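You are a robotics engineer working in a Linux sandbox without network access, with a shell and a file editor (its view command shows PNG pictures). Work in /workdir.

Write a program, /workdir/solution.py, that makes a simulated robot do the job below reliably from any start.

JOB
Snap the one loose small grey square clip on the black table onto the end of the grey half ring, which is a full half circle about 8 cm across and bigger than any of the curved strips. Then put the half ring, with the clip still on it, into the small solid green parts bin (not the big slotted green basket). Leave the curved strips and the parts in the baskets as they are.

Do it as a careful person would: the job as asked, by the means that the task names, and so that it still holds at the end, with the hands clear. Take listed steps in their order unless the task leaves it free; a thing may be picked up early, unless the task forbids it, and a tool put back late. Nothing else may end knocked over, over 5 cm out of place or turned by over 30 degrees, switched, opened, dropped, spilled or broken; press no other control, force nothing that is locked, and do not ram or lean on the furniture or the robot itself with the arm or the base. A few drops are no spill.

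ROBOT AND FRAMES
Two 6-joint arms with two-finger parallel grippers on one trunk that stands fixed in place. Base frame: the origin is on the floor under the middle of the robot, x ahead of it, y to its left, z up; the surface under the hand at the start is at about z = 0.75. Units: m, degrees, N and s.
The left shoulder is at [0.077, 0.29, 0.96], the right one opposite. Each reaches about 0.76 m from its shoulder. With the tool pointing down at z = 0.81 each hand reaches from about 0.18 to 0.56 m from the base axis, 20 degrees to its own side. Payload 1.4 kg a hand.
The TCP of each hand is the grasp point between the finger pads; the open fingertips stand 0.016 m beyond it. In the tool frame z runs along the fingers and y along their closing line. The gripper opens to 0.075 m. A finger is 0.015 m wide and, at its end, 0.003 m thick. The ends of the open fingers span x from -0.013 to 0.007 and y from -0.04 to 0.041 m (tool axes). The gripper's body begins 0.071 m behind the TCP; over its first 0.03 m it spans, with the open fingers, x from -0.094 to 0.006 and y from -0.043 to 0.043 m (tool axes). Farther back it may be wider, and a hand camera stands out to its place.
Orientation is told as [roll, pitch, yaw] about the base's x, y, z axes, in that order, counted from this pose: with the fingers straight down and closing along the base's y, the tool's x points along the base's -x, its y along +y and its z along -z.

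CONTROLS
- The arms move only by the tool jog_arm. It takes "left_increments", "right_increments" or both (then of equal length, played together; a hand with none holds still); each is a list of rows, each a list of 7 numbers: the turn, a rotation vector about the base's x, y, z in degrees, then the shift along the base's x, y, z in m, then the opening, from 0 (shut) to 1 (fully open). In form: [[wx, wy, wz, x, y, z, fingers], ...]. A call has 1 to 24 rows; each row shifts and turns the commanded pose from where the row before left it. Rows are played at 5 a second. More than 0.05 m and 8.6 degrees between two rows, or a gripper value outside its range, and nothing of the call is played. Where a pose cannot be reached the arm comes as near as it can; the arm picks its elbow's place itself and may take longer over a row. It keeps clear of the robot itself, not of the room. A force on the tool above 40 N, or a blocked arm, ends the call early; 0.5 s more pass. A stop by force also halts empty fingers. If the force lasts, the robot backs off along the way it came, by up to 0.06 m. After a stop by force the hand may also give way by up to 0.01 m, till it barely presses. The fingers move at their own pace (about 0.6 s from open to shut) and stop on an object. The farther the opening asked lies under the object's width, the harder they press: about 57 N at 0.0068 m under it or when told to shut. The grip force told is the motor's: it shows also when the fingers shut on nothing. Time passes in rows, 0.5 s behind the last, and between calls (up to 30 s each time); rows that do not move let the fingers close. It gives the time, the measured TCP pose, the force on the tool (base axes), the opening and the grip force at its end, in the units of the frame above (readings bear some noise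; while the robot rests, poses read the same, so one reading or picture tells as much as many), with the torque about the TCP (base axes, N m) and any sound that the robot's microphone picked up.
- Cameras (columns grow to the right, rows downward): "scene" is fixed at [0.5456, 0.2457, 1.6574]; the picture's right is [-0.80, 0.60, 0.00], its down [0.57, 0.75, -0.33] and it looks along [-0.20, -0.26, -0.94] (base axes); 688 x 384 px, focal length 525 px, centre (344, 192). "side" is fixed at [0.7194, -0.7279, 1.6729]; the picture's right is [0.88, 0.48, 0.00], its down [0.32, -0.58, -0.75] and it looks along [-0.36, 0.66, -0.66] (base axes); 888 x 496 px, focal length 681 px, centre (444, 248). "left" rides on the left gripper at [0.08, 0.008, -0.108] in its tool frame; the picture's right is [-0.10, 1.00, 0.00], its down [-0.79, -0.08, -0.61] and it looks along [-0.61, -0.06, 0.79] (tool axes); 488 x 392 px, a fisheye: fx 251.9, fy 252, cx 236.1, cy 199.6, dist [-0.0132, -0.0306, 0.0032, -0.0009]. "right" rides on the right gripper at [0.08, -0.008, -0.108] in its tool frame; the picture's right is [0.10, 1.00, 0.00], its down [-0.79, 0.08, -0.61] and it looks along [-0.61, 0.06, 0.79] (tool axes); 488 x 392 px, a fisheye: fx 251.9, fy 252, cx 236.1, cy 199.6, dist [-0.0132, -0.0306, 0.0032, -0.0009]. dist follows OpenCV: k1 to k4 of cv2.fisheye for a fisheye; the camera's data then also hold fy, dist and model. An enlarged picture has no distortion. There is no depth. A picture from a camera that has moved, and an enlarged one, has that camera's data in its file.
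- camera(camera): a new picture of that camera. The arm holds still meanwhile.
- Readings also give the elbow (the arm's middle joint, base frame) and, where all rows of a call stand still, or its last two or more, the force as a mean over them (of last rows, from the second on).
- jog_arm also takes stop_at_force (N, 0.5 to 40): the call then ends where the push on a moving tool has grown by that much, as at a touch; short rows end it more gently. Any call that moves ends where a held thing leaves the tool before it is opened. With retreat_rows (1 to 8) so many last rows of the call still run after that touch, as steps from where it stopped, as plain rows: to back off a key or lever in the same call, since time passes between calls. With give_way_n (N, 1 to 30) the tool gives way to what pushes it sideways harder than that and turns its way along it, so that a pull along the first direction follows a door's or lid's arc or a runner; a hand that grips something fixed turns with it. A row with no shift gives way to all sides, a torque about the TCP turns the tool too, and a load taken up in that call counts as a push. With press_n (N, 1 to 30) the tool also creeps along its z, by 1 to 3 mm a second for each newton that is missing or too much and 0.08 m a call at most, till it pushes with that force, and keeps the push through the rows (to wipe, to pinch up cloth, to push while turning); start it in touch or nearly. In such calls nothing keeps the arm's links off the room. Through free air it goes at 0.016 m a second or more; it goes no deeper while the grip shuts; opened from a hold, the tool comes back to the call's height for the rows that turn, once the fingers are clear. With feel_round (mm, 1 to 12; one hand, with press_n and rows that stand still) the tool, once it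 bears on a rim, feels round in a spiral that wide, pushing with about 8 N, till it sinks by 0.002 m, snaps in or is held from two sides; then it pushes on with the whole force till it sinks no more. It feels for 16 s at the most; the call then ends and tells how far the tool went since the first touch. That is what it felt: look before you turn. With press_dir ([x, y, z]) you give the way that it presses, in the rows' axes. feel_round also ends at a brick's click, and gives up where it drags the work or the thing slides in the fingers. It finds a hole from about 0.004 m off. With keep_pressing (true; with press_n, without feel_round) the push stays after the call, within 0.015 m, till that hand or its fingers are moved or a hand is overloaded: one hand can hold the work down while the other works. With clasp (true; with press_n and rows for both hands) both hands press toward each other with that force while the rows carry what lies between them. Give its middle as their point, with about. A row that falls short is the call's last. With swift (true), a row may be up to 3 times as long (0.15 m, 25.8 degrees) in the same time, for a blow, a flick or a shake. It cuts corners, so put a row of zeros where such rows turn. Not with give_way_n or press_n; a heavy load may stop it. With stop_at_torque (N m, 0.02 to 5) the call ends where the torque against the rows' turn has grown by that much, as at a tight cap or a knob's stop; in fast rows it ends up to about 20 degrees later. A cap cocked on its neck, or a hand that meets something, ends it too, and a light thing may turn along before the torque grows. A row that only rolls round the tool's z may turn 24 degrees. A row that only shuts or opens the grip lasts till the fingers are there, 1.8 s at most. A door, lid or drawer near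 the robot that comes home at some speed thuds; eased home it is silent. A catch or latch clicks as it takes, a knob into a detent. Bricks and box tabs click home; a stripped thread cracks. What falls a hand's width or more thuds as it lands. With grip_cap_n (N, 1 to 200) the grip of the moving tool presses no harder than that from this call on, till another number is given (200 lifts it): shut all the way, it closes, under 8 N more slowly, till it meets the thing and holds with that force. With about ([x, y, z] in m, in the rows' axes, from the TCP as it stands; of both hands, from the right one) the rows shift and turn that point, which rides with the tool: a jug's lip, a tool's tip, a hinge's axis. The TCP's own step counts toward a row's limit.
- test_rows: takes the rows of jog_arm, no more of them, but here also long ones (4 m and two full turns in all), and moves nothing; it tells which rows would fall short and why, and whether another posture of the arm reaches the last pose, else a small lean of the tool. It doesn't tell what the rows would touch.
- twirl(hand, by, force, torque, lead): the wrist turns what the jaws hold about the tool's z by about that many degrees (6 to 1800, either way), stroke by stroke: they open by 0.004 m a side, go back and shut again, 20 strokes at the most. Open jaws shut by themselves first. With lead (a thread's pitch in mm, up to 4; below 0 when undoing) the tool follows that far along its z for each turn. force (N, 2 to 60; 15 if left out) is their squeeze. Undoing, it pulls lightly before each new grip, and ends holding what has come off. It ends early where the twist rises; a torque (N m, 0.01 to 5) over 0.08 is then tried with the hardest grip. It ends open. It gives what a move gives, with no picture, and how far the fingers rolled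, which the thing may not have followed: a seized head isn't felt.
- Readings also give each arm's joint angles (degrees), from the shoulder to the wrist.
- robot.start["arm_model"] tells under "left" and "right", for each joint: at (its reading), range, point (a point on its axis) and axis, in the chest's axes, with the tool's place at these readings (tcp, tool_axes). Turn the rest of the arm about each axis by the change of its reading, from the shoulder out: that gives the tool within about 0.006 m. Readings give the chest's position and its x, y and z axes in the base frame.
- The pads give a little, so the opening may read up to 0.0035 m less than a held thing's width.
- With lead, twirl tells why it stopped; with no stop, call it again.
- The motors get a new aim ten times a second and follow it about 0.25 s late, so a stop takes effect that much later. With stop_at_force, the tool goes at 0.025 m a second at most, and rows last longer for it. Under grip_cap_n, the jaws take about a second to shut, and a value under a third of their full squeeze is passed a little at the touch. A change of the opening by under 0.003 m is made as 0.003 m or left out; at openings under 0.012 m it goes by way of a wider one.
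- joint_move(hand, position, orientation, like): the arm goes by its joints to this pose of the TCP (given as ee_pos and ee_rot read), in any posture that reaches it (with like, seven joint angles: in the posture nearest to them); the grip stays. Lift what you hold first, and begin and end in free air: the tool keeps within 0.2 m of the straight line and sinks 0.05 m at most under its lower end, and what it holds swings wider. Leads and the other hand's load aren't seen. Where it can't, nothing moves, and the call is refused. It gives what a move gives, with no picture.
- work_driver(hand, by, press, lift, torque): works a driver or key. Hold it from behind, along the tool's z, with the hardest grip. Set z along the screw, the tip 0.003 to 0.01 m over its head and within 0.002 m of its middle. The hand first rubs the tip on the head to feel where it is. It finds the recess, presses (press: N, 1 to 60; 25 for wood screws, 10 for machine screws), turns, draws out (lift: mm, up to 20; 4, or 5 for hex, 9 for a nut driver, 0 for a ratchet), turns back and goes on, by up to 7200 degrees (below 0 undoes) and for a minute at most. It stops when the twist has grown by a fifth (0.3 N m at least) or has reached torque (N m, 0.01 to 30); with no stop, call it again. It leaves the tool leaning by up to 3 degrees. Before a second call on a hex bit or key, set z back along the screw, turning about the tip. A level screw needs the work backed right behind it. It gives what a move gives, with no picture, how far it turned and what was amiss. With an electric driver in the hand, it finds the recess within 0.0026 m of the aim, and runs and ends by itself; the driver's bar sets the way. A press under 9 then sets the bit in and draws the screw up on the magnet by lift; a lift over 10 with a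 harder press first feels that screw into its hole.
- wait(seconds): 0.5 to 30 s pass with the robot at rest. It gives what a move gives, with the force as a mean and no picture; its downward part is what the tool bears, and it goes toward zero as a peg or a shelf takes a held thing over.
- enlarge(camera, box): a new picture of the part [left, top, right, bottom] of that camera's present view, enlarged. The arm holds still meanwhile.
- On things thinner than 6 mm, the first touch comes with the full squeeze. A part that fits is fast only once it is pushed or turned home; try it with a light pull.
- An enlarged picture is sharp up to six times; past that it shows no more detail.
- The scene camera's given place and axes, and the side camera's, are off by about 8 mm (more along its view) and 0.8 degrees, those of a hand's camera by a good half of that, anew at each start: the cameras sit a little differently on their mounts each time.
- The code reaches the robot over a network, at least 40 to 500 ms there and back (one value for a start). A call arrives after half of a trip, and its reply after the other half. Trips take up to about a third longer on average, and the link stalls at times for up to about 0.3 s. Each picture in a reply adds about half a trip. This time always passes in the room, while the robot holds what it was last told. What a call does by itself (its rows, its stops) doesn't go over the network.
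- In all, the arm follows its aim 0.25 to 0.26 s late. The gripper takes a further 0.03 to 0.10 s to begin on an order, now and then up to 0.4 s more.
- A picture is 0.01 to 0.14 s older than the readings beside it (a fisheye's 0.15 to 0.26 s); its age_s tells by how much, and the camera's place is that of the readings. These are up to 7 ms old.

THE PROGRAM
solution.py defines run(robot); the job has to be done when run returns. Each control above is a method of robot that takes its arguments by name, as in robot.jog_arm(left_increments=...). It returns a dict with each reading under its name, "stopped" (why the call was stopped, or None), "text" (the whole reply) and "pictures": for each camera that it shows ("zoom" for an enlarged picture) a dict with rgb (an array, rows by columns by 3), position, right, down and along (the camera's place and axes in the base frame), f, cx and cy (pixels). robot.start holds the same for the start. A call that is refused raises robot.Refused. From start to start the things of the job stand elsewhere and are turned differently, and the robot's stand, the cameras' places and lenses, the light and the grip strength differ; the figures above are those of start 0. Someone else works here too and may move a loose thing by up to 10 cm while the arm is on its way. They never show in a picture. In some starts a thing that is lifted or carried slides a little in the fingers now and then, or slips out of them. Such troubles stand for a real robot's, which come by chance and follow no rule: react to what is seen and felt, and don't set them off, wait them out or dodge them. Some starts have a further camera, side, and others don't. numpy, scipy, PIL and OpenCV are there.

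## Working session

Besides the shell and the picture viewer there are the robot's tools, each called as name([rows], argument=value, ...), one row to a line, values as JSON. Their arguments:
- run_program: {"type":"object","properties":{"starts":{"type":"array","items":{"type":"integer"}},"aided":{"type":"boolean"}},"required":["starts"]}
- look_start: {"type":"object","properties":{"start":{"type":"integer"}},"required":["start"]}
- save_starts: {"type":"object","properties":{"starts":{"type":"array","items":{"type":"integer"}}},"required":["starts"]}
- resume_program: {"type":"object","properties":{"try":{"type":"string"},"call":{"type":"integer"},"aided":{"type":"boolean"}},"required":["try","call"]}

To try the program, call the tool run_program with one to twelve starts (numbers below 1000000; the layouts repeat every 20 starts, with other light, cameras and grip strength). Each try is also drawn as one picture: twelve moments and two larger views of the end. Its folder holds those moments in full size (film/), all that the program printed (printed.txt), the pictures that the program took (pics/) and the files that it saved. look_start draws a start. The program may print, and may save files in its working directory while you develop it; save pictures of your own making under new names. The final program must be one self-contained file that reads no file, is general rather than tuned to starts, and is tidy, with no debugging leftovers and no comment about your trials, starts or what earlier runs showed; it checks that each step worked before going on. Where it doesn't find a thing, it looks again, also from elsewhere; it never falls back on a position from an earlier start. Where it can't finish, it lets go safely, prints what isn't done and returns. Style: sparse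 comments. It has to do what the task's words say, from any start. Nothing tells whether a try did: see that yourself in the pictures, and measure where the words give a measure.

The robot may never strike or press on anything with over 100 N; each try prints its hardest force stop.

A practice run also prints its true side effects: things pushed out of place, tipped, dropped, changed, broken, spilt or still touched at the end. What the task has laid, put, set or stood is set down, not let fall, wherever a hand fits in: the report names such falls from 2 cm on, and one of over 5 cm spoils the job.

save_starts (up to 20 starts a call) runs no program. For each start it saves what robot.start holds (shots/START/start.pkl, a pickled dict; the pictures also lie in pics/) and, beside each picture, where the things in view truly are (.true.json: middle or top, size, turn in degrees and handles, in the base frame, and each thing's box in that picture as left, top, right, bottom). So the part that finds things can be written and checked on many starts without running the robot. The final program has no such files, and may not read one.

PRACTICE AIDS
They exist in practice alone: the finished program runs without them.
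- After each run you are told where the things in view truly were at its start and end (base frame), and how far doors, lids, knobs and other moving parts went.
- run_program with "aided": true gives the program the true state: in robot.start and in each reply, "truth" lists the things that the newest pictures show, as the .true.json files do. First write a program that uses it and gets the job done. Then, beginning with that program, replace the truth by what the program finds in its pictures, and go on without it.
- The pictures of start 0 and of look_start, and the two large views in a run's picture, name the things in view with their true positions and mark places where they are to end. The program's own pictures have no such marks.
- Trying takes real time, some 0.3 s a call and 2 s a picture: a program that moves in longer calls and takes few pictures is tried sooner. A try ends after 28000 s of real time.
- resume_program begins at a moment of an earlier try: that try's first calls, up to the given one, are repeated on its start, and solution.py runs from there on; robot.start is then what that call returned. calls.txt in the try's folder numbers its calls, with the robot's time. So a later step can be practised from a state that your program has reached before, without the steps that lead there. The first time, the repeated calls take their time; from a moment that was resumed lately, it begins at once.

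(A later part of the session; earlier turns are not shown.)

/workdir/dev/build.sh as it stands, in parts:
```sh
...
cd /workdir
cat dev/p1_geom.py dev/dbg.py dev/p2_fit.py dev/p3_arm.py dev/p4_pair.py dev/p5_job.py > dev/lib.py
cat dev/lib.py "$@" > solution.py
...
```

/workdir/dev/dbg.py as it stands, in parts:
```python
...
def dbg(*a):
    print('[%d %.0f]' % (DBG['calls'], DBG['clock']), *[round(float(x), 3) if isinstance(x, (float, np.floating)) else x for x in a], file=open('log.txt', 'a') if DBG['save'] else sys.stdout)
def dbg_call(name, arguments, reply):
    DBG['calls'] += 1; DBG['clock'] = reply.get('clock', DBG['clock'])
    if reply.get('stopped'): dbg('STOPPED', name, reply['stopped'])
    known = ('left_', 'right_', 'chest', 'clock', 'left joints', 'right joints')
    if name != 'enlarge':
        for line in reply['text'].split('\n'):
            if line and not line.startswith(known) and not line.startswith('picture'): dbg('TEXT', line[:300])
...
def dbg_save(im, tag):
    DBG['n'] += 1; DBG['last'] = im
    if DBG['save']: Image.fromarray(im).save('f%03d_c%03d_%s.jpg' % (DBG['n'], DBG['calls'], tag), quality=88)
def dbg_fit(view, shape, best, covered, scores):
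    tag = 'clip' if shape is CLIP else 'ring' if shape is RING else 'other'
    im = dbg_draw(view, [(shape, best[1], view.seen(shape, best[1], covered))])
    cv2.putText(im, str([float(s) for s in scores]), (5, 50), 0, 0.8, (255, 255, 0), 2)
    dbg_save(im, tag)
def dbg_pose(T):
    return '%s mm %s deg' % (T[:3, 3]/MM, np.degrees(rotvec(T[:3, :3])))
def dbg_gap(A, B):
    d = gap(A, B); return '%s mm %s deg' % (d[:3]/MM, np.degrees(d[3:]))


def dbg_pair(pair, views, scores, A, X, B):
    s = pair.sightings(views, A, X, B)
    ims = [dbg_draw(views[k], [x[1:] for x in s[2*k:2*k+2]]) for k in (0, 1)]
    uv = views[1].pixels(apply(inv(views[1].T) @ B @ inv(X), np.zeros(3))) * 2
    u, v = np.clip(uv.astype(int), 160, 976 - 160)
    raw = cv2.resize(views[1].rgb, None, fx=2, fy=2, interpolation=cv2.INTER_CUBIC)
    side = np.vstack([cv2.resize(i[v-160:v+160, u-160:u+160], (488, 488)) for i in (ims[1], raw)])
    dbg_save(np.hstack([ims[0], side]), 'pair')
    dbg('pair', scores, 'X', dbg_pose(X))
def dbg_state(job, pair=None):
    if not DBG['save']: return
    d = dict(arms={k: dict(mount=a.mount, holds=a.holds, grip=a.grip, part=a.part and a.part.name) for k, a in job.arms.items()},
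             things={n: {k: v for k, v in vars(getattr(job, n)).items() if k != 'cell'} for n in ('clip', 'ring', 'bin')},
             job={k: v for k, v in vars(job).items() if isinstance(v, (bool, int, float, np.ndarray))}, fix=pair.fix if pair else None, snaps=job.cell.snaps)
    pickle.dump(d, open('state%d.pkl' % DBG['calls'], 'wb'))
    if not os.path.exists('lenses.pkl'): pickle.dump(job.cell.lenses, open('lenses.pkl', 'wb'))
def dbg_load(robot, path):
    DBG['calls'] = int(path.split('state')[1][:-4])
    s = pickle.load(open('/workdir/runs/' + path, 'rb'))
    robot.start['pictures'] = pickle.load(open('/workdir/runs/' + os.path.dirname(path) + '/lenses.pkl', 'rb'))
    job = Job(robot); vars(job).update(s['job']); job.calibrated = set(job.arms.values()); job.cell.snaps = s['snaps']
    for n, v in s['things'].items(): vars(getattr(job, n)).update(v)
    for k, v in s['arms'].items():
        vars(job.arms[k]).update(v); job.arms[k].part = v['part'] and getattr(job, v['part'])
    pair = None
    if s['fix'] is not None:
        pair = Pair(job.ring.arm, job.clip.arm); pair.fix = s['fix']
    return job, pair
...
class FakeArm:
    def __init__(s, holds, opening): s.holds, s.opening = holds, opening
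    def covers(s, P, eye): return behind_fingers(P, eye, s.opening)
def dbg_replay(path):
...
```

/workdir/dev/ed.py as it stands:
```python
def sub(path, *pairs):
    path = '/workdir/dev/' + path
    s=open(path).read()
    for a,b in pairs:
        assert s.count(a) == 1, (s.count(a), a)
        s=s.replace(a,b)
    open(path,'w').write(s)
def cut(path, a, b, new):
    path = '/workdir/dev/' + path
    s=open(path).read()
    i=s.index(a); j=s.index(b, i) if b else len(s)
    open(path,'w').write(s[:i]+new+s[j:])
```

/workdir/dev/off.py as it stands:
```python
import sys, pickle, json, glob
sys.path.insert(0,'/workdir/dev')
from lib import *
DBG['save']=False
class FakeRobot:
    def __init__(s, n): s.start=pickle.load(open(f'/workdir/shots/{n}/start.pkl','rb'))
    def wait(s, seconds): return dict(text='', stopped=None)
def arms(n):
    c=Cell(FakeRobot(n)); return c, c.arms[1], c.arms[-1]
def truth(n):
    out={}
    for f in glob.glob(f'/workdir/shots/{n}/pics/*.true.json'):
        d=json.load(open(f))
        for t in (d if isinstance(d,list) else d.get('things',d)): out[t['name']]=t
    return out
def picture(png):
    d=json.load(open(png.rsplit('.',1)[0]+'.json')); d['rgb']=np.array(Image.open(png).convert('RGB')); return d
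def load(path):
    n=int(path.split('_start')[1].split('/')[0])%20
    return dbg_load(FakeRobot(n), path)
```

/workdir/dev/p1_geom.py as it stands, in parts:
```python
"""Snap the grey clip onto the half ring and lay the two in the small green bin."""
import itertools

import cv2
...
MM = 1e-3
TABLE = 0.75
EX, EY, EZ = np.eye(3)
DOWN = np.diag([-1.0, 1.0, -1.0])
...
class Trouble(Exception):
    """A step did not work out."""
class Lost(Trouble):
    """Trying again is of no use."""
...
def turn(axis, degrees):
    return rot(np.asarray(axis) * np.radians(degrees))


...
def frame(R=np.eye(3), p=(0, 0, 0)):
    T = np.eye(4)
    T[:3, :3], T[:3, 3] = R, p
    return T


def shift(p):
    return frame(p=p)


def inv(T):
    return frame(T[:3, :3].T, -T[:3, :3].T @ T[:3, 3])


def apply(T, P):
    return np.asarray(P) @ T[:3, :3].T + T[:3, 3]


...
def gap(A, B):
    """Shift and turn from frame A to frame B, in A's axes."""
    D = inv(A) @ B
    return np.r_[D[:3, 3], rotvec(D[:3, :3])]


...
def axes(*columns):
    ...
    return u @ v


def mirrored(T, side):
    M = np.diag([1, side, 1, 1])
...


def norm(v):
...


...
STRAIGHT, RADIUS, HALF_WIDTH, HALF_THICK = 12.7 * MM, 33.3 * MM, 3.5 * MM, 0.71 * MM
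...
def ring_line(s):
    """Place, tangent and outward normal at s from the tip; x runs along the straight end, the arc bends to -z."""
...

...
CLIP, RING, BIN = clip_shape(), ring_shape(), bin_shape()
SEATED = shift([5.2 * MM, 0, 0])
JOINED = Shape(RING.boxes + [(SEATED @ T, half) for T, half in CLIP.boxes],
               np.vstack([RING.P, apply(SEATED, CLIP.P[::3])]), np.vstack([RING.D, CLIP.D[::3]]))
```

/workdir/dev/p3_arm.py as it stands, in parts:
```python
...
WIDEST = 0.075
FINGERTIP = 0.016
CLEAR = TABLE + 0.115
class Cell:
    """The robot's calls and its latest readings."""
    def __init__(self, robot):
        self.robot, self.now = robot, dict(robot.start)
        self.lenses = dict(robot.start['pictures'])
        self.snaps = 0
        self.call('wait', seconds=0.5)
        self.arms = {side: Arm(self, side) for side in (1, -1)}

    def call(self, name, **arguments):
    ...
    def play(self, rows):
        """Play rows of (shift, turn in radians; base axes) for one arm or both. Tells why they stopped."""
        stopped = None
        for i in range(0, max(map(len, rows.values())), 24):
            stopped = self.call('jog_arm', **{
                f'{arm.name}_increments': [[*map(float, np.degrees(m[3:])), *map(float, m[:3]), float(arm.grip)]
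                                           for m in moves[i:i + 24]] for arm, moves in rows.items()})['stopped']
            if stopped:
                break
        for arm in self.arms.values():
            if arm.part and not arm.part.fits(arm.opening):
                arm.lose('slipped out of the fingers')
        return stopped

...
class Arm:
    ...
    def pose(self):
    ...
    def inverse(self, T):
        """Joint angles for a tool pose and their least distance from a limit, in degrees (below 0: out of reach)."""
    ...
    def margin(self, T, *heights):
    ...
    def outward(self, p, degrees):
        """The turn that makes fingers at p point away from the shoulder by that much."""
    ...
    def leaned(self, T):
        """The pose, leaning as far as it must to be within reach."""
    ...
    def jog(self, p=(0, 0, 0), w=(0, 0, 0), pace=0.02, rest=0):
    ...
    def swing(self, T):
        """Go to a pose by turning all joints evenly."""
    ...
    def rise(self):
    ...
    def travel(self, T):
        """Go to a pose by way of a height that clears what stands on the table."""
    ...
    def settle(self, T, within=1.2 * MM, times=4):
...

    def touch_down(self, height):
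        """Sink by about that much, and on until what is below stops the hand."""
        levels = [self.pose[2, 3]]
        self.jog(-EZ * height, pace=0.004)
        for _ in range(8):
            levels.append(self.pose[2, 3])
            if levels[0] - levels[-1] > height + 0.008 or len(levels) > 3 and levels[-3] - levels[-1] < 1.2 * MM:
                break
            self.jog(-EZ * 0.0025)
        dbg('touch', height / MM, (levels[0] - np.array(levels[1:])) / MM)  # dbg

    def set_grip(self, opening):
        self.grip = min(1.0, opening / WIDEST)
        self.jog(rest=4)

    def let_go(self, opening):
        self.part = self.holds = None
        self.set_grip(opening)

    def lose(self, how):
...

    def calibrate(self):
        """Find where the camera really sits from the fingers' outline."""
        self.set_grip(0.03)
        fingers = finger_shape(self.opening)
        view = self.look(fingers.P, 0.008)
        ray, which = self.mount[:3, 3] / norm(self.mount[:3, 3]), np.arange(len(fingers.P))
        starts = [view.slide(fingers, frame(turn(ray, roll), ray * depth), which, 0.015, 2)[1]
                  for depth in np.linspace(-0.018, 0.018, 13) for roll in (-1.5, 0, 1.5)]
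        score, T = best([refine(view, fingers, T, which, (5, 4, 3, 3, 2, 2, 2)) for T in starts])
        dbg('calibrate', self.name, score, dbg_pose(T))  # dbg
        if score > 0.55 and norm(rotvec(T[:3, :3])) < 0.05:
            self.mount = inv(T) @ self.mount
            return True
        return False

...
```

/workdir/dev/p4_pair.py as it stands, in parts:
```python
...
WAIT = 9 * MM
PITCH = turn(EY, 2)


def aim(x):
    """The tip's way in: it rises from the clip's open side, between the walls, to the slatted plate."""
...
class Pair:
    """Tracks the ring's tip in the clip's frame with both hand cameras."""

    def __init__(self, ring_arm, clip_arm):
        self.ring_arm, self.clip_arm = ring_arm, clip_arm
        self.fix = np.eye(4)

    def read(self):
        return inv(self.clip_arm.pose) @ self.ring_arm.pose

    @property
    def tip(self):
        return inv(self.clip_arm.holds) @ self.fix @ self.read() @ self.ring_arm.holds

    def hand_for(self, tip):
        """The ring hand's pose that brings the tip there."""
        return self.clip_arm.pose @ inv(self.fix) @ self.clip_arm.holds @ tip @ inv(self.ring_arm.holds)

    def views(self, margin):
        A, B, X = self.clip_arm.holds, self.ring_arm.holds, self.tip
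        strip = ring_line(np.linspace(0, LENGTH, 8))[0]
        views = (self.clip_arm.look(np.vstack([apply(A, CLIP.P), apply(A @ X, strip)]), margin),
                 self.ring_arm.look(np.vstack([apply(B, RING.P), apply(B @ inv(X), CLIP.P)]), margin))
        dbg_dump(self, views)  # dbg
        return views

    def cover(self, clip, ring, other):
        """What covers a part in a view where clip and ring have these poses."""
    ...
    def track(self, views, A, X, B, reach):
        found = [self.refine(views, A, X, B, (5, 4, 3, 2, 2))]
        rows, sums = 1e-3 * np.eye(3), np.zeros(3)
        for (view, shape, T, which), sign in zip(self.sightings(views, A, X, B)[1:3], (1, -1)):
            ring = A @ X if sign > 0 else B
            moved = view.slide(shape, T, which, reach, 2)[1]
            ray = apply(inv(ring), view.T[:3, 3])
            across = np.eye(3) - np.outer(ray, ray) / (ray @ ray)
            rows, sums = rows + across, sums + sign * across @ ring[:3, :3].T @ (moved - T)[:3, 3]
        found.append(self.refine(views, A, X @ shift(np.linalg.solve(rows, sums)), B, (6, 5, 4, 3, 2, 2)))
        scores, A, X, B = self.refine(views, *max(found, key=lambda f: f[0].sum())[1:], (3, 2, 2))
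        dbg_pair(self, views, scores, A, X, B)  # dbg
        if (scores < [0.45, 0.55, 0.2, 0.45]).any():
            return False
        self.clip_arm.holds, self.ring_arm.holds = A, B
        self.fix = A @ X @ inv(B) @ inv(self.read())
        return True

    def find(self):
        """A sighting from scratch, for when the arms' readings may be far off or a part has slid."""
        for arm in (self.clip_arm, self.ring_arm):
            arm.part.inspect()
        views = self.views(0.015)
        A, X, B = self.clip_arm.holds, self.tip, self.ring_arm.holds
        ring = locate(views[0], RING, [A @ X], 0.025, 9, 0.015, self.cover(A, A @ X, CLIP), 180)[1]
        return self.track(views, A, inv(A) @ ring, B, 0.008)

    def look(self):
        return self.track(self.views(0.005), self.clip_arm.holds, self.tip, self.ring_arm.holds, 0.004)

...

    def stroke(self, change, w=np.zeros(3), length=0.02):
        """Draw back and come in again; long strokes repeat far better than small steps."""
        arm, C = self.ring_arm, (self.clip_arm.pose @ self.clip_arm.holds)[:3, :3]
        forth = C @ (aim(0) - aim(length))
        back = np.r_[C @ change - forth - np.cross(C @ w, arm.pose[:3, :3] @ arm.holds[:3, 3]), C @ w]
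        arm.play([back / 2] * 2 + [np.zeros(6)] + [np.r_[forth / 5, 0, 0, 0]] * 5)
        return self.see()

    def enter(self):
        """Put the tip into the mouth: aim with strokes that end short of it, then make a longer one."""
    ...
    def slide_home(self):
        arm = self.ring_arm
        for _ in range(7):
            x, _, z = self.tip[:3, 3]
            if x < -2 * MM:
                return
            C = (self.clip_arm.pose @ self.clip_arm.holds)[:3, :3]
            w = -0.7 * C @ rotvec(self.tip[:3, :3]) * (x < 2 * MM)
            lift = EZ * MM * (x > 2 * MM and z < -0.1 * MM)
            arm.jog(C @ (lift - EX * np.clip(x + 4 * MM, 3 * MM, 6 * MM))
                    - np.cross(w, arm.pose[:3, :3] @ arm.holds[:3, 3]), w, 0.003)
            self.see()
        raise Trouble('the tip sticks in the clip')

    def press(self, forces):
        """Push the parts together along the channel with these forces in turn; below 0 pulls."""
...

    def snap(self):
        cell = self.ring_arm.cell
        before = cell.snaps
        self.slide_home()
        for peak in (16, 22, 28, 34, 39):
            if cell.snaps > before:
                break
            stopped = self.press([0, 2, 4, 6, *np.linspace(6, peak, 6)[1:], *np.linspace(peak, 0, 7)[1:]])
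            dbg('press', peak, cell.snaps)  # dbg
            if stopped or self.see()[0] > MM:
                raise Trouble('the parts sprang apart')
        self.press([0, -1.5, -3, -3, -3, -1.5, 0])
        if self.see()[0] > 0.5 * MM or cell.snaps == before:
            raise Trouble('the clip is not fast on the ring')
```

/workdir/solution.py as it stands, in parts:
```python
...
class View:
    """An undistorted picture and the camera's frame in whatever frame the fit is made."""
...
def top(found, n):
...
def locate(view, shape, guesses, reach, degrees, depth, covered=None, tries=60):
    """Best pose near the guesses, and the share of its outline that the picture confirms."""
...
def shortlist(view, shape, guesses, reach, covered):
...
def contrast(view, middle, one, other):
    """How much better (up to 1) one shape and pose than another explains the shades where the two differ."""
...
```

View /tmp/m.png

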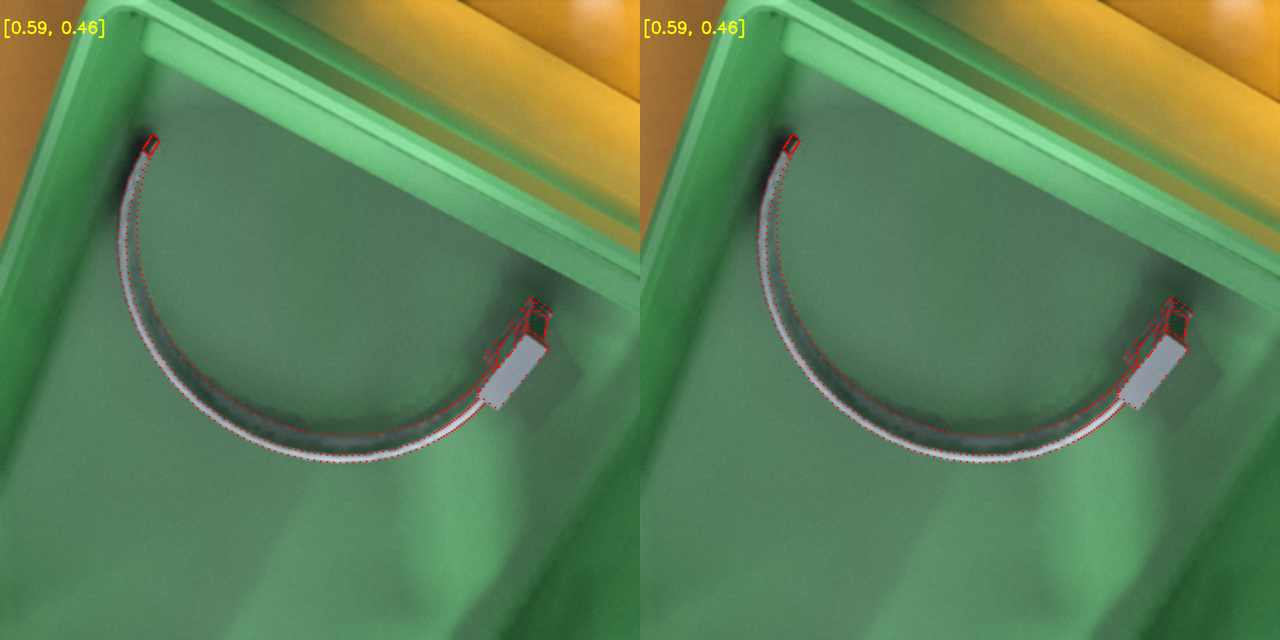

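```bash
cd /workdir && cp -r dev /tmp/dev_bak_027 && cat > dev/p5_job.py <<'E'


# ---------------------------------------------------------------- the things

class Thing:
    """Something to be found; where is its pose on the table, if that is known."""

    def __init__(self, cell):
        self.cell, self.where, self.near, self.seeker = cell, None, None, None

    def middle(self, T):
        return apply(T, self.shape.P.mean(0))[:2]

    def forget(self, arm, T):
        """It has to be looked for again, first by this arm and near this pose."""
        self.where, self.near, self.seeker = None, self.middle(T), arm

    def view(self, arm, guesses, reach):
        return arm.look(np.vstack([apply(T, self.shape.P) for T in guesses]), reach)

    def review(self, view, T):
        return T

    def sight(self, arm, reach, degrees, tries):
        """Look at it again where it is thought to be."""
        guesses = [inv(arm.pose) @ self.where]
        view = self.view(arm, guesses, reach)
        score, T = locate(view, self.shape, guesses, reach, degrees, 0.6 * reach, arm.covers, tries)
        dbg('sight', self.name, score, dbg_gap(self.where, arm.pose @ T))  # dbg
        if score < self.sure:
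            self.forget(arm, self.where)
            raise Trouble(f'the {self.name} is no longer where it was')
        self.where = arm.pose @ self.review(view, T)


class Bin(Thing):
    name, shape, spot, likely, sure = 'bin', BIN, staticmethod(spot_bin), 0.45, 0.5

    def examine(self, arm, guesses):
        return locate(self.view(arm, guesses, 0.035), BIN, guesses, 0.035, 9, 0.03, arm.covers, 120)

    def distance(self, P):
        """How far points are from the bin's block; below 0 inside."""
        return (np.abs(apply(inv(self.where), P)) - [0.054, 0.084, 0.075]).max(-1)


class Part(Thing):
    @property
    def arm(self):
        return next((arm for arm in self.cell.arms.values() if arm.part is self), None)

    @property
    def face(self):
        """1 if the side that is called up is the one toward the hand, else -1."""
        return int(np.sign((-self.arm.holds if self.arm else self.where)[2, :3] @ self.up))

    def fits(self, opening):
        return self.widths[0] < opening < self.widths[1]

    def slid(self, T):
        """Poses to which it may have slid between the pads."""
        return [about_tips(turn(EY, a)) @ T for a in range(-30, 31, 3)]

    def hold(self):
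        """How it is seen to sit in the fingers, and how surely."""
        arm = self.arm
        view = self.view(arm, [arm.holds], 0.01)
        guesses = [arm.holds] + shortlist(view, self.shape, self.slid(arm.holds), 0.008, arm.covers)
        score, T = locate(view, self.shape, guesses, 0.003, 3, 0.002, arm.covers, 12)
        dbg('held', self.name, score, dbg_gap(arm.holds, T))  # dbg
        return score, T

    def inspect(self):
        score, T = self.hold()
        if score > 0.42:
            self.arm.holds = T

    def well_held(self):
        tips = shift(EZ * FINGERTIP)
        miss = gap(inv(self.grasps(self.face)[0]) @ tips, inv(self.arm.holds) @ tips)
        return norm(miss[:2]) < self.leeway[0] and abs(miss[2]) < self.leeway[1] and norm(miss[3:]) < 0.3


class Clip(Part):
    name, shape, spot, likely, sure = 'clip', CLIP, staticmethod(spot_clip), 0.35, 0.52
    up, opening, widths, leeway, handy = EZ, 0.03, (0.0105, 0.0165), (0.006, 0.0035), 1

    def grasps(self, face):
        """Its poses in the tool frame; the handy ones, which suit the joining, come first."""
        return [frame(turn(EZ, a) @ np.diag([1, -face, -face]), [1.5 * MM, 0, FINGERTIP - 2.2 * MM]) for a in (0, 90)]

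    def review(self, view, T):
        """Its two ends have one outline, so the shades have to tell which is the mouth."""
        other = T @ frame(turn(EZ, 180))
        dbg('mouth', contrast(view, T[:3, 3], (CLIP, T), (CLIP, other)))  # dbg
        return other if contrast(view, T[:3, 3], (CLIP, T), (CLIP, other)) < -0.08 else T

    def examine(self, arm, guesses):
        view = self.view(arm, guesses, 0.018)
        turned = [guesses[0] @ frame(turn(EZ, a) @ turn(EX, b)) for a in range(0, 180, 15) for b in (0, 180)]
        T = locate(view, CLIP, turned, 0.008, 7, 0.015, arm.covers, 6)[1]
        score, T = locate(view, CLIP, [T, T @ frame(turn(EX, 180))], 0.001, 3, 0.008, arm.covers, 18)
        return score, self.review(view, T)


class Ring(Part):
    name, spot, likely, sure = 'ring', staticmethod(spot_ring), 0.5, 0.45
    up, opening, widths, leeway, handy = -EY, 0.02, (0.0007, 0.006), (0.01, 0.004), 2
    clipped = False

    @property
    def shape(self):
        return JOINED if self.clipped else RING

    def grasps(self, face):
        """Its poses in the tool frame; the handy ones, which suit the joining, come first."""
        places = zip(*ring_line(STRAIGHT + RADIUS * np.radians([65, 59, 100, 135, 30])))
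        return [mirrored(inv(frame(axes(t, -n, EY), c - EY * (FINGERTIP - HALF_WIDTH))), face) for c, t, n in places]

    def slid(self, T):
        centre = shift([STRAIGHT, 0, -RADIUS])
        return [S @ centre @ frame(turn(EY, a)) @ inv(centre) for S in super().slid(T) for a in range(-24, 25, 4)]

    def examine(self, arm, guesses):
        view = self.view(arm, guesses, 0.015)
        score, T = locate(view, self.shape, guesses, 0.015, 10, 0.02, arm.covers, 120)
        dbg('clip on', contrast(view, (T @ SEATED)[:3, 3], (JOINED, T), (RING, T)))  # dbg
        if self.clipped and contrast(view, (T @ SEATED)[:3, 3], (JOINED, T), (RING, T)) < 0.15:
            score = 0
        return score, T


def about_tips(R):
    return shift(EZ * FINGERTIP) @ frame(R) @ shift(-EZ * FINGERTIP)


def hand_points(opening):
    """Points on the fingers, the gripper's body and its camera, in the tool frame."""
    levels = [(16, -8, 3), (0, -14, 7), (-11, -22, 9), (-30, -37, 17), (-52, -55, 26), (-71, -94, 43)]
    P = [(x, s * (y + (z > -70) * opening / 2 / MM), z)
         for z, back, y in levels for x in (back, back / 2, 7) for s in (1, 0, -1)]
    return np.array(P + [(105, 25, -90), (105, -25, -90)]) * MM


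# ---------------------------------------------------------------- the job

AREA = np.array([[0.24, -0.37], [0.62, 0.37]])
SPOTS = np.array([(x, y) for x in (0.42, 0.3, 0.54) for y in (0, -0.17, 0.17, -0.34, 0.34)])


class Job:
    def __init__(self, robot):
        self.cell = cell = Cell(robot)
        self.arms = cell.arms
        self.clip, self.ring, self.bin = Clip(cell), Ring(cell), Bin(cell)
        self.calibrated, self.done = set(), False

    def make_room(self, arm, spot):
        """Move the other arm aside, unless it is far enough from a spot already."""
        other = self.arms[-arm.side]
        y = np.clip(other.side * spot[1] + 0.26, 0.12, 0.45)
        if other.side * other.pose[1, 3] < y - 0.03 or other.pose[0, 3] > 0.4:
            other.travel(frame(DOWN, [0.29, other.side * y, CLEAR + 0.02]))

    def calibrate(self, arm):
        if arm not in self.calibrated and not arm.part:
            opening = arm.grip * WIDEST
            if arm.calibrate():
                self.calibrated.add(arm)
            arm.set_grip(opening)

    def watch(self, arm, spot):
        """A wide view of the table round a spot, in the base frame."""
        self.make_room(arm, spot)
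        if not arm.part:
            arm.grip = 1.0
        arm.travel(arm.leaned(frame(DOWN, [np.clip(spot[0] - 0.02, 0.27, 0.5), spot[1], TABLE + 0.17])))
        self.calibrate(arm)
        around = [(spot[0] + x, spot[1] + y, TABLE) for x in (-0.13, 0.15) for y in (-0.13, 0.13)]
        view = arm.look(apply(inv(arm.pose), around))
        view.T = arm.pose @ view.T
        return view

    def places(self, thing):
        """Where to look, and with which arm: at the last place, where the scene camera hints, then all over."""
        def nearer(spot):
            return max(self.arms.values(), key=lambda arm: arm.side * (spot[1] + 0.01) - 0.12 * bool(arm.part))

        if thing.near is not None:
            yield np.clip(thing.near, *AREA), thing.seeker
        scene = View(self.cell.call('camera', camera='scene')['pictures']['scene'])
        hints = [thing.middle(guesses[0]) for _, guesses in thing.spot(scene, AREA.mean(0), 375)]
        hints = [spot for spot in hints if (np.clip(spot, *AREA) == spot).all()]
        first = thing.near if thing.near is not None else (hints + [SPOTS[0]])[0]
        for spot in hints[:2] + sorted(SPOTS, key=lambda spot: norm(spot - first)):
            yield spot, nearer(spot)

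    def search(self, thing):
        for spot, arm in self.places(thing):
            view = self.watch(arm, spot)
            dbg_save(view.rgb, 'wide')  # dbg
            for likeness, guesses in thing.spot(view, spot, 190):
                if likeness < thing.likely or norm(thing.middle(guesses[0]) - np.clip(thing.middle(guesses[0]), *AREA)) > 0.05:
                    continue
                score, T = thing.examine(arm, [inv(arm.pose) @ guess for guess in guesses])
                T = arm.pose @ T
                dbg('search', thing.name, likeness, score, dbg_pose(T))  # dbg
                if score > thing.sure + 0.05 and abs(T[2, 3] - TABLE) < 0.045:
                    eye, level = view.T[:3, 3], guesses[0][2, 3]
                    T[:3, 3] = eye + (T[:3, 3] - eye) * (level - eye[2]) / (T[2, 3] - eye[2])
                    thing.where = T
                    return arm
        raise Lost(f'the {thing.name} cannot be found')

    def choose_grasp(self, part, wanted):
        """The arm, the grasp and whether it is a handy one by the wanted arm; any other serves to move the part."""
        grasps = part.grasps(part.face)
        options = [(wanted, grasp, True, least) for least in (7, 0) for grasp in grasps[:part.handy]]
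        options += [(arm, about_tips(turn(EY, lean) @ turn(EZ, spin)) @ grasp, False, 6) for lean in (0, 15, -15, 30, -30)
                    for arm in (wanted, self.arms[-wanted.side]) for grasp in grasps for spin in (0, 180)]
        for arm, grasp, handy, least in options:
            hand = part.where @ inv(grasp)
            clear = self.bin.distance(apply(hand, hand_points(part.opening))).min() > 0.006
            if clear and arm.margin(hand, 0, 0.04) > least:
                return arm, grasp, handy
        raise Lost(f'the {part.name} lies out of reach')

    def pick(self, part, arm, grasp):
        if arm.part:
            return self.lay_down(arm.part, arm)
        planned = part.where
        self.make_room(arm, part.middle(planned))
        arm.grip = part.opening / WIDEST
        arm.travel(shift(EZ * 0.04) @ planned @ inv(grasp))
        self.calibrate(arm)
        part.sight(arm, 0.025, 8, 80)
        for height in (0.02, 0.012, 0.012, 0.012):
            if norm(gap(planned, part.where)[3:]) > 0.4:
                return None
            arm.settle(shift(EZ * height) @ part.where @ inv(grasp))
            part.sight(arm, 0.005, 3, 18)
            miss = arm.miss(part.where @ inv(grasp))
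            if height < 0.015 and norm(miss[:2]) < 1.5 * MM:
                break
        arm.touch_down(-miss[2], 0.008)
        part.sight(arm, 0.005, 3, 18)
        dbg('at', dbg_gap(grasp, inv(arm.pose) @ part.where))  # dbg
        part.forget(arm, part.where)
        arm.set_grip(0)
        if not part.fits(arm.opening):
            raise Trouble(f'the fingers missed the {part.name}')
        arm.part, arm.holds = part, grasp
        arm.jog(EZ * 0.03, pace=0.01)
        part.inspect()

    def lay_down(self, part, wanted):
        """Put a part on a free spot, turned so that the wanted arm gets a handy grasp on it."""
        arm, grasp = part.arm, part.grasps(part.face)[0]
        taken = [thing.middle(thing.where) for thing in (self.clip, self.ring, self.bin) if thing.where is not None]
        spots = [(0.33, 0), (0.31, 0.08 * wanted.side), (0.31, -0.08 * wanted.side)]
        spot = max(spots, key=lambda spot: min([0.1] + [norm(p - spot) for p in taken]))
        self.make_room(arm, spot)
        part.inspect()
        poses = [frame(turn(EZ, yaw) @ DOWN, [*spot, TABLE + FINGERTIP]) @ grasp for yaw in range(0, 360, 15)]
        where = max(poses, key=lambda T: min(arm.margin(T @ inv(arm.holds)), wanted.margin(T @ inv(grasp))))
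        arm.travel(shift(EZ * 0.03) @ where @ inv(arm.holds))
        part.inspect()
        arm.settle(shift(EZ * 0.022) @ where @ inv(arm.holds), 2 * MM, 2)
        arm.touch_down(0.012, 0.025)
        arm.let_go(part.opening)
        part.seeker = wanted
        arm.rise()

    def take_both(self):
        """One step toward having each part in its hand; tells if they are."""
        parts = self.ring, self.clip
        for part in parts[::-1]:
            if not part.arm and part.where is None:
                self.search(part)
        side = self.ring.face * self.clip.face
        wanted = {self.ring: self.arms[side], self.clip: self.arms[-side]}
        for part in parts:
            if part.arm and not (part.arm is wanted[part] and part.well_held()):
                return self.lay_down(part, wanted[part])
        plans = [(part, *self.choose_grasp(part, wanted[part])) for part in parts if not part.arm]
        if not plans:
            return True
        return self.pick(*min(plans, key=lambda plan: plan[3])[:3])

    def join(self):
        ring_arm, clip_arm = self.ring.arm, self.clip.arm
        side, pair = ring_arm.side, Pair(ring_arm, clip_arm)
        place = mirrored(frame(turn(EX, 55) @ DOWN, [0.34, -0.04, TABLE + 0.08]), side)
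        self.make_room(clip_arm, place[:2, 3] - (0, 0.12 * side))
        clip_arm.travel(place @ self.clip.grasps(self.clip.face)[0] @ inv(clip_arm.holds))
        ring_arm.swing(shift([0, 0.04 * side, 0.02]) @ pair.hand_for(shift([0.04, 0, 0])))
        dbg_state(self, pair)  # dbg
        try:
            pair.line_up()
            dbg_state(self, pair)  # dbg
            pair.enter()
            dbg_state(self, pair)  # dbg
            pair.snap()
        except Trouble:
            pair.part()
            raise
        self.ring.clipped = True
        clip_arm.let_go(self.clip.opening)
        clip_arm.jog(-0.05 * clip_arm.pose[:3, 2])
        clip_arm.rise()

    def placing(self, arm):
        """The hand's pose in the bin's frame that sets the ring on its floor, well clear of the walls."""
        B, level = self.bin.where, DOWN @ self.ring.grasps(self.ring.face)[0][:3, :3] @ arm.holds[:3, :3].T
        heading = turn(EZ, np.degrees(np.arctan2(B[1, 0], B[0, 0])))
        upright = frame(heading, [*B[:2, 3], TABLE])
        points, options = np.vstack([apply(arm.holds, JOINED.P[::4]), hand_points(0.012)]), []
        for yaw, lean in itertools.product(range(0, 360, 10), range(0, 46, 5)):
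            R = heading.T @ arm.outward(B[:3, 3], lean) @ turn(EZ, yaw) @ level
            P = points @ R.T
            z = 0.003 - P[:, 2].min()
            inside = P[P[:, 2] + z < 0.08, :2]
            room = ([0.047, 0.073] - np.ptp(inside, axis=0) / 2).min()
            xy = (0, -0.004) - (inside.min(0) + inside.max(0)) / 2
            options.append((min(room, 0.012) - lean * 0.25 * MM + 0.1 * room, room, frame(R, [*xy, z])))
        for _, room, T in top(options, len(options)):
            if room > 0.002 and arm.margin(upright @ T, 0, 0.09) > 7:
                dbg('placing', room / MM, dbg_pose(upright @ T @ frame(DOWN)))  # dbg
                return T
        return None

    def deliver(self, wanted):
        ring, bin_, arm = self.ring, self.bin, self.ring.arm
        ring.inspect()
        planned, inside = arm.holds, self.placing(arm)
        if inside is None:
            if arm is wanted and ring.well_held():
                raise Lost('the bin stands out of reach')
            return self.lay_down(ring, wanted)
        self.make_room(arm, bin_.where[:2, 3])
        arm.travel(shift(EZ * 0.095) @ bin_.where @ inside)
        bin_.sight(arm, 0.03, 8, 120)
        ring.inspect()
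        if norm(gap(planned, arm.holds)[3:]) > 0.1:
            return None
        for height in (0.088, 0.088, 0.088, 0.04, 0.04):
            miss = arm.miss(bin_.where @ inside)
            if norm(miss[:2]) > 2.5 * MM or norm(miss[3:]) > 0.05 or -miss[2] > height + 0.01:
                arm.settle(shift(EZ * height) @ bin_.where @ inside, 2 * MM)
                bin_.sight(arm, 0.008, 3, 30)
        ring.inspect()
        lowest = apply(inside @ arm.holds, JOINED.P)[:, 2].min()
        arm.settle(bin_.where @ shift(EZ * max(0.003 - lowest, 0)) @ inside, 2 * MM, 2)
        arm.let_go(0.012)
        arm.jog(EZ * 0.1, pace=0.012)

    def recover(self):
        """Get the hands up, and empty ones open."""
        for arm in self.arms.values():
            if not arm.part and arm.opening < 0.011:
                arm.set_grip(0.012)
            arm.rise()

    def advance(self):
        ring, bin_ = self.ring, self.bin
        if ring.clipped and not ring.arm and ring.where is None:
            arm = self.search(ring)
            if bin_.where is not None:
                bin_.forget(arm, bin_.where)
        if bin_.where is None:
            self.search(bin_)
        wanted = self.arms[1 if bin_.where[1, 3] > 0 else -1]
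        if not ring.clipped:
            if self.take_both():
                self.join()
        elif ring.arm:
            self.deliver(wanted)
        elif bin_.distance(apply(ring.where, RING.P.mean(0))) < 0:
            dbg('in bin', dbg_pose(inv(bin_.where) @ ring.where), apply(inv(bin_.where) @ ring.where, RING.P.mean(0)) / MM)  # dbg
            self.done = True
        else:
            self.pick(ring, *self.choose_grasp(ring, wanted)[:2])

    def finish(self):
        """Put down what is still held and get the hands clear."""
        for arm in self.arms.values():
            if arm.part:
                with contextlib.suppress(Trouble):
                    self.lay_down(arm.part, arm)
        for arm in self.arms.values():
            with contextlib.suppress(Trouble):
                arm.travel(frame(DOWN, [0.3, 0.25 * arm.side, TABLE + 0.2]))


def run(robot):
    job = Job(robot)
    work(job)  # dbg


def work(job):  # dbg
    troubles, upset = 0, False
    for _ in range(45):
        try:
            if upset:
                job.recover()
            upset = False
            job.advance()
            dbg_state(job)  # dbg
        except Trouble as trouble:
            dbg('TROUBLE', trouble)  # dbg
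            troubles, upset = troubles + 1, True
            if isinstance(trouble, Lost) or troubles > 12:
                print(f'Giving up: {trouble}.')
                break
            print(f'Trying again: {trouble}.')
        if job.done:
            break
    job.finish()
    if job.done:
        print('Done: the half ring lies in the bin with the clip on its end.')
    elif job.ring.clipped:
        print('Not done: the clip is snapped on, but the half ring was not seen to lie in the bin with it.')
    else:
        print('Not done: the clip is not on the half ring, and the ring is not in the bin.')
E
python3 - <<'E'
import sys; sys.path.insert(0,'/workdir/dev')
from ed import *
sub('p1_geom.py',('import itertools\n','import contextlib\nimport itertools\n'))
cut('p3_arm.py','    def touch_down(','    def set_grip','''    def touch_down(self, height, spare):
        """Sink by about that much, and on by up to spare until what is below stops the hand."""
        levels = [self.pose[2, 3]]
        self.jog(-EZ * height, pace=0.004)
        for _ in range(6 + int(spare / 0.0025)):
            levels.append(self.pose[2, 3])
            if levels[0] - levels[-1] > height + spare or len(levels) > 3 and levels[-3] - levels[-1] < 1.2 * MM:
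                break
            self.jog(-EZ * 0.0025)
        dbg('touch', height / MM, (levels[0] - np.array(levels[1:])) / MM)  # dbg

''')
cut('p3_arm.py','    def let_go(','    def look(','''    def part_with(self):
        self.part.forget(self, self.pose @ self.holds)
        self.part = self.holds = None

    def let_go(self, opening):
        self.part_with()
        self.set_grip(opening)

''')
cut('p3_arm.py','    def find(','    def calibrate(','')
sub('p3_arm.py',("""                arm.lose('slipped out of the fingers')
""","""                name = arm.part.name
                arm.part_with()
                raise Trouble(f'the {name} slipped out of the fingers')
"""))
sub('p4_pair.py',("""        self.fix = np.eye(4)
""","""        self.fix, self.scores, self.quiet = np.eye(4), None, ring_arm.cell.snaps
"""),
("""    def hand_for(self, tip):""","""    @property
    def snapped(self):
        return self.ring_arm.cell.snaps > self.quiet

    @property
    def clip_axes(self):
        return (self.clip_arm.pose @ self.clip_arm.holds)[:3, :3]

    def hand_for(self, tip):"""),
("arm, C = self.ring_arm, (self.clip_arm.pose @ self.clip_arm.holds)[:3, :3]","arm, C = self.ring_arm, self.clip_axes"),
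("C = (self.clip_arm.pose @ self.clip_arm.holds)[:3, :3]\n            w","C = self.clip_axes\n            w"),
("            if x < -2 * MM:\n","            if x < -2 * MM or self.snapped:\n"))
cut('p4_pair.py',"        if (scores < [0.45","    def stroke(",'''        return scores, A, X, B

    def follow(self):
        return self.track(self.views(0.005), self.clip_arm.holds, self.tip, self.ring_arm.holds, 0.004)

    def find(self):
        """A sighting from scratch, for when the arms' readings may be far off or a part has slid."""
        for arm in (self.clip_arm, self.ring_arm):
            arm.part.inspect()
        views = self.views(0.015)
        A, X, B = self.clip_arm.holds, self.tip, self.ring_arm.holds
        ring = locate(views[0], RING, [A @ X], 0.025, 9, 0.015, self.cover(A, A @ X, CLIP), 180)[1]
        return self.track(views, A, inv(A) @ ring, B, 0.008)

    def sight(self):
        """Bring the estimate up to date; tells if the pictures bear it out."""
        found = [] if self.scores is None else [self.follow()]
        if not found or (found[0][0] < np.maximum(0.8 * self.scores, POOR)).any():
            found.append(self.find())
        scores, A, X, B = max(found, key=lambda f: f[0].sum())
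        if (scores < POOR).any():
            return False
        self.scores, self.clip_arm.holds, self.ring_arm.holds = scores, A, B
        self.fix = A @ X @ inv(B) @ inv(self.read())
        return True

    def see(self):
        if not self.sight():
            raise Trouble('the ring\\'s tip and the clip cannot be made out')
        return self.tip[:3, 3]

    def line_up(self):
        """Bring the tip in front of the mouth."""
        self.ring_arm.part.inspect()
        for place in ([0.032, 0, 0.008], [0.034, 0.004, 0.012], [0.04, -0.004, 0.004]):
            self.ring_arm.settle(self.hand_for(shift(place)))
            if self.sight():
                break
        else:
            raise Trouble('the ring cannot be made out in front of the clip')
        if not (self.ring_arm.part.well_held() and self.clip_arm.part.well_held()):
            raise Trouble('a part has slid too far in the fingers')
        for x in (0.022, 0.014):
            self.ring_arm.settle(self.hand_for(frame(PITCH, aim(x))))
            self.see()

''')
cut('p4_pair.py','    def snap(self):',None,'''    def snap(self):
        """Press harder each time until the catch is heard, then try it with a light pull."""
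        self.slide_home()
        for peak in (16, 22, 28, 34, 39):
            if self.snapped:
                break
            stopped = self.press([0, 2, 4, 6, *np.linspace(6, peak, 6)[1:], *np.linspace(peak, 0, 7)[1:]])
            dbg('press', peak, self.snapped)  # dbg
            if not self.snapped and (stopped or self.see()[0] > MM):
                raise Trouble('the parts sprang apart')
        self.press([0, -1.5, -3, -3, -3, -1.5, 0])
        if not self.snapped or self.sight() and self.tip[0, 3] > 0.5 * MM:
            raise Trouble('the clip is not fast on the ring')

    def part(self):
        """Draw the tip out and the hands apart."""
        out = self.clip_axes if self.clip_arm.part else self.clip_arm.pose
        self.ring_arm.jog(0.035 * out[:3, 0], pace=0.007)
        for arm in (self.ring_arm, self.clip_arm):
            arm.jog(-0.04 * arm.pose[:3, 2])
''')
sub('p4_pair.py',("PITCH = turn(EY, 2)\n","PITCH = turn(EY, 2)\nPOOR = np.array([0.45, 0.55, 0.2, 0.45])\n"))
sub('dbg.py',("{k: v for k, v in vars(getattr(job, n)).items() if k != 'cell'}","{k: (v.side if k == 'seeker' and v else v) for k, v in vars(getattr(job, n)).items() if k != 'cell'}"),
("    for n, v in s['things'].items(): vars(getattr(job, n)).update(v)\n","    for n, v in s['things'].items(): vars(getattr(job, n)).update(v); getattr(job, n).seeker = job.arms.get(v.get('seeker'))\n"),
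("    if name != 'enlarge':","    if name not in ('enlarge', 'camera'):"),
("'ring' if shape is RING else 'other'","'ring' if shape in (RING, JOINED) else 'other'"),
("    def __init__(s, holds, opening): s.holds, s.opening = holds, opening\n","    snaps = 0\n    def __init__(s, holds, opening): s.holds, s.opening, s.cell = holds, opening, s\n"),
("    dbg('pair', scores, 'X', dbg_pose(X))","    slid = [norm(gap(a.holds, T)[3:]) for a, T in ((pair.clip_arm, A), (pair.ring_arm, B))]\n    dbg('pair', scores, 'X', dbg_pose(X), 'SLID %s' % np.degrees(slid) if max(slid) > 0.04 else '')"))
E
dev/build.sh && python3 -m pyflakes solution.py 2>&1 | head; cat > dev/t14.py <<'E'
from off import *
job=Job(FakeRobot(0))
for rf in (1,-1):
  for cf in (1,-1):
    side=rf*cf; ra,ca=job.arms[side],job.arms[-side]
    ra.holds=job.ring.grasps(rf)[0]; ca.holds=job.clip.grasps(cf)[0]
    place = mirrored(frame(turn(EX, 55) @ DOWN, [0.34, -0.04, TABLE + 0.08]), side)
    out=[]
    for x in (0.04,-0.005):
        H=place@ca.holds@shift([x,0,0])@inv(ra.holds)
        q,m=ra.inverse(H); Pr=apply(H,hand_points(0.002)); Pc=apply(place,hand_points(0.014))
        ring=apply(H@ra.holds,RING.P)
        d=np.linalg.norm(Pr[:,None]-Pc[None],axis=2).min(); d2=np.linalg.norm(ring[:,None]-Pc[None,9:],axis=2).min()
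        print(rf,cf,x,'clip margin %.0f ring margin %.0f'%(ca.margin(place),m),np.degrees(q).round(),'hand',H[:3,3].round(3),H[:3,2].round(2),'low %.3f %.3f'%(Pr[:,2].min()-TABLE,ring[:,2].min()-TABLE),'gap %.0f ring-hand %.0f'%(d/MM,d2/MM))
E
cd dev; python3 t14.py
```

```text
python3.13: No module named pyflakes
1 1 0.04 clip margin 38 ring margin 48 [ 49.  18. 127.   7.  68. -11.] hand [ 0.26 -0.01  0.82] [ 0.   -0.57 -0.82] low 0.054 0.031 gap 54 ring-hand 37
1 1 -0.005 clip margin 38 ring margin 57 [ 43.  23. 118.  13.  65. -16.] hand [ 0.3  -0.01  0.82] [ 0.   -0.57 -0.82] low 0.054 0.031 gap 20 ring-hand 14
1 -1 0.04 clip margin 38 ring margin 3 [ 44.  17. 135.   2.  66. 115.] hand [0.26 0.04 0.84] [ 0.    0.57 -0.82] low 0.075 0.069 gap 56 ring-hand 37
1 -1 -0.005 clip margin 38 ring margin 8 [ 39.  23. 125.   8.  63. 110.] hand [0.3  0.04 0.84] [ 0.    0.57 -0.82] low 0.075 0.069 gap 20 ring-hand 2
-1 1 0.04 clip margin 38 ring margin 48 [ 49.  18. 127.   8.  68. -11.] hand [0.26 0.01 0.82] [ 0.    0.57 -0.82] low 0.054 0.031 gap 54 ring-hand 37
-1 1 -0.005 clip margin 38 ring margin 57 [ 43.  23. 118.  13.  65. -16.] hand [0.3  0.01 0.82] [ 0.    0.57 -0.82] low 0.054 0.031 gap 20 ring-hand 14
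-1 -1 0.04 clip margin 38 ring margin 3 [ 44.  18. 135.   2.  66. 115.] hand [ 0.26 -0.04  0.84] [ 0.   -0.57 -0.82] low 0.075 0.069 gap 56 ring-hand 37
-1 -1 -0.005 clip margin 38 ring margin 8 [ 39.  23. 125.   8.  63. 110.] hand [ 0.3  -0.04  0.84] [ 0.   -0.57 -0.82] low 0.075 0.069 gap 20 ring-hand 2
```

run_program(starts=[3,7,4,9])

```text
start 3: the program ran to its end; ended at 230 s after 173 calls; force stops 0; side effects: none; picture: runs/028_start3/film.png
truly, at the start (base frame, m): half ring middle [0.402, -0.025, 0.754], turned -103.0 degrees; green spare bin middle [0.512, 0.147, 0.787], turned -13.0 degrees; grey clip middle [0.377, -0.17, 0.752], turned -90.0 degrees; counter key middle [0.429, -0.29, 0.808], slid to -0.0 (shut 0.0, open 0.006); tally counter middle [0.425, -0.29, 0.773], turned -90.0 degrees; reset knob middle [0.427, -0.319, 0.78], turned to -0.0 degrees (shut 0.0, open 360.0); parts scale middle [0.5, -0.468, 0.759], turned -90.0 degrees
truly, at the end (base frame, m): half ring middle [0.5, 0.271, 0.759], turned -1.0 degrees; green spare bin middle [0.499, 0.242, 0.787], turned -12.0 degrees; counter key middle [0.429, -0.29, 0.808], slid to -0.0 (shut 0.0, open 0.006); tally counter middle [0.425, -0.29, 0.773], turned -90.0 degrees; reset knob middle [0.427, -0.319, 0.78], turned to -0.0 degrees (shut 0.0, open 360.0); grey clip middle [0.536, 0.259, 0.762], turned -5.0 degrees; parts scale tare button middle [0.414, -0.523, 0.769], slid to -0.0 (shut 0.0, open 0.002); parts scale middle [0.5, -0.468, 0.759], turned -90.0 degrees; small screwdriver middle [0.666, -0.235, 0.757], turned -140.0 degrees
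truly, parts that move: counter key slides from 0 (shut) to 6 (open) mm: -0 at the start, -0 to -0 on the way, -0 at the end; reset knob turns from 0 (shut) to 360 (open) degrees: -0 at the start, -0 to -0 on the way, -0 at the end; parts scale tare button slides from 0 (shut) to 2 (open) mm: -0 at the start, -0 to -0 on the way, -0 at the end
Trying again: the bin is no longer where it was.
Done: the half ring lies in the bin with the clip on its end.

start 7: the program ran to its end; ended at 170 s after 138 calls; force stops 0; side effects: none; picture: runs/028_start7/film.png
truly, at the start (base frame, m): half ring middle [0.452, -0.075, 0.754], turned -103.0 degrees; green spare bin middle [0.539, 0.219, 0.787], turned 53.0 degrees; grey clip middle [0.427, -0.22, 0.752], turned -90.0 degrees; counter key middle [0.479, -0.34, 0.808], slid to -0.0 (shut 0.0, open 0.006); tally counter middle [0.475, -0.34, 0.773], turned -90.0 degrees; reset knob middle [0.477, -0.369, 0.78], turned to -0.0 degrees (shut 0.0, open 360.0)
truly, at the end (base frame, m): half ring middle [0.544, 0.237, 0.759], turned -7.0 degrees; green spare bin middle [0.539, 0.219, 0.787], turned 53.0 degrees; counter key middle [0.479, -0.34, 0.808], slid to -0.0 (shut 0.0, open 0.006); tally counter middle [0.475, -0.34, 0.773], turned -90.0 degrees; reset knob middle [0.477, -0.369, 0.78], turned to -0.0 degrees (shut 0.0, open 360.0); grey clip middle [0.579, 0.222, 0.762], turned -17.0 degrees; parts scale tare button middle [0.464, -0.573, 0.769], slid to -0.0 (shut 0.0, open 0.002); parts scale middle [0.55, -0.518, 0.759], turned -90.0 degrees
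truly, parts that move: counter key slides from 0 (shut) to 6 (open) mm: -0 at the start, -0 to -0 on the way, -0 at the end; reset knob turns from 0 (shut) to 360 (open) degrees: -0 at the start, -0 to -0 on the way, -0 at the end; parts scale tare button slides from 0 (shut) to 2 (open) mm: -0 at the start, -0 to -0 on the way, -0 at the end
Trying again: the ring slipped out of the fingers.
Done: the half ring lies in the bin with the clip on its end.

start 4: the program ran to its end; ended at 223 s after 162 calls; force stops 0; side effects: none; picture: runs/028_start4/film.png
truly, at the start (base frame, m): half ring middle [0.402, -0.025, 0.754], turned -103.0 degrees; green spare bin middle [0.544, 0.214, 0.787], turned 130.0 degrees; grey clip middle [0.377, -0.17, 0.752], turned -90.0 degrees; counter key middle [0.429, -0.29, 0.808], slid to -0.0 (shut 0.0, open 0.006); tally counter middle [0.425, -0.29, 0.773], turned -90.0 degrees; reset knob middle [0.427, -0.319, 0.78], turned to -0.0 degrees (shut 0.0, open 360.0)
truly, at the end (base frame, m): half ring middle [0.54, 0.22, 0.759], turned 70.0 degrees; green spare bin middle [0.544, 0.214, 0.787], turned 130.0 degrees; counter key middle [0.429, -0.29, 0.808], slid to -0.0 (shut 0.0, open 0.006); tally counter middle [0.425, -0.29, 0.773], turned -90.0 degrees; reset knob middle [0.427, -0.319, 0.78], turned to -0.0 degrees (shut 0.0, open 360.0); grey clip middle [0.563, 0.25, 0.762], turned 67.0 degrees; parts scale tare button middle [0.414, -0.523, 0.769], slid to -0.0 (shut 0.0, open 0.002); parts scale middle [0.5, -0.468, 0.759], turned -90.0 degrees; small screwdriver middle [0.666, -0.235, 0.757], turned -140.0 degrees
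truly, parts that move: counter key slides from 0 (shut) to 6 (open) mm: -0 at the start, -0 to -0 on the way, -0 at the end; reset knob turns from 0 (shut) to 360 (open) degrees: -0 at the start, -0 to -0 on the way, -0 at the end; parts scale tare button slides from 0 (shut) to 2 (open) mm: -0 at the start, -0 to -0 on the way, -0 at the end
Done: the half ring lies in the bin with the clip on its end.

start 9: the program ran to its end; ended at 305 s after 243 calls; force stops 0; side effects: none; picture: runs/028_start9/film.png
truly, at the start (base frame, m): half ring middle [0.402, -0.025, 0.754], turned -103.0 degrees; green spare bin middle [0.505, 0.25, 0.787], turned -34.0 degrees; grey clip middle [0.377, -0.17, 0.752], turned -90.0 degrees; counter key middle [0.429, -0.29, 0.808], slid to -0.0 (shut 0.0, open 0.006); tally counter middle [0.425, -0.29, 0.773], turned -90.0 degrees; reset knob middle [0.427, -0.319, 0.78], turned to -0.0 degrees (shut 0.0, open 360.0)
truly, at the end (base frame, m): half ring middle [0.423, 0.283, 0.759], turned 82.0 degrees; green spare bin middle [0.443, 0.288, 0.787], turned -32.0 degrees; counter key middle [0.429, -0.29, 0.808], slid to -0.0 (shut 0.0, open 0.006); tally counter middle [0.425, -0.29, 0.773], turned -90.0 degrees; reset knob middle [0.427, -0.319, 0.78], turned to -0.0 degrees (shut 0.0, open 360.0); grey clip middle [0.439, 0.317, 0.762], turned 76.0 degrees; parts scale tare button middle [0.414, -0.523, 0.769], slid to -0.0 (shut 0.0, open 0.002); parts scale middle [0.5, -0.468, 0.759], turned -90.0 degrees; small screwdriver middle [0.666, -0.235, 0.757], turned -140.0 degrees
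truly, parts that move: counter key slides from 0 (shut) to 6 (open) mm: -0 at the start, -0 to -0 on the way, -0 at the end; reset knob turns from 0 (shut) to 360 (open) degrees: -0 at the start, -0 to -0 on the way, -0 at the end; parts scale tare button slides from 0 (shut) to 2 (open) mm: -0 at the start, -0 to -0 on the way, -0 at the end
Trying again: a part has slid too far in the fingers.
Trying again: the bin is no longer where it was.
Done: the half ring lies in the bin with the clip on its end.
```

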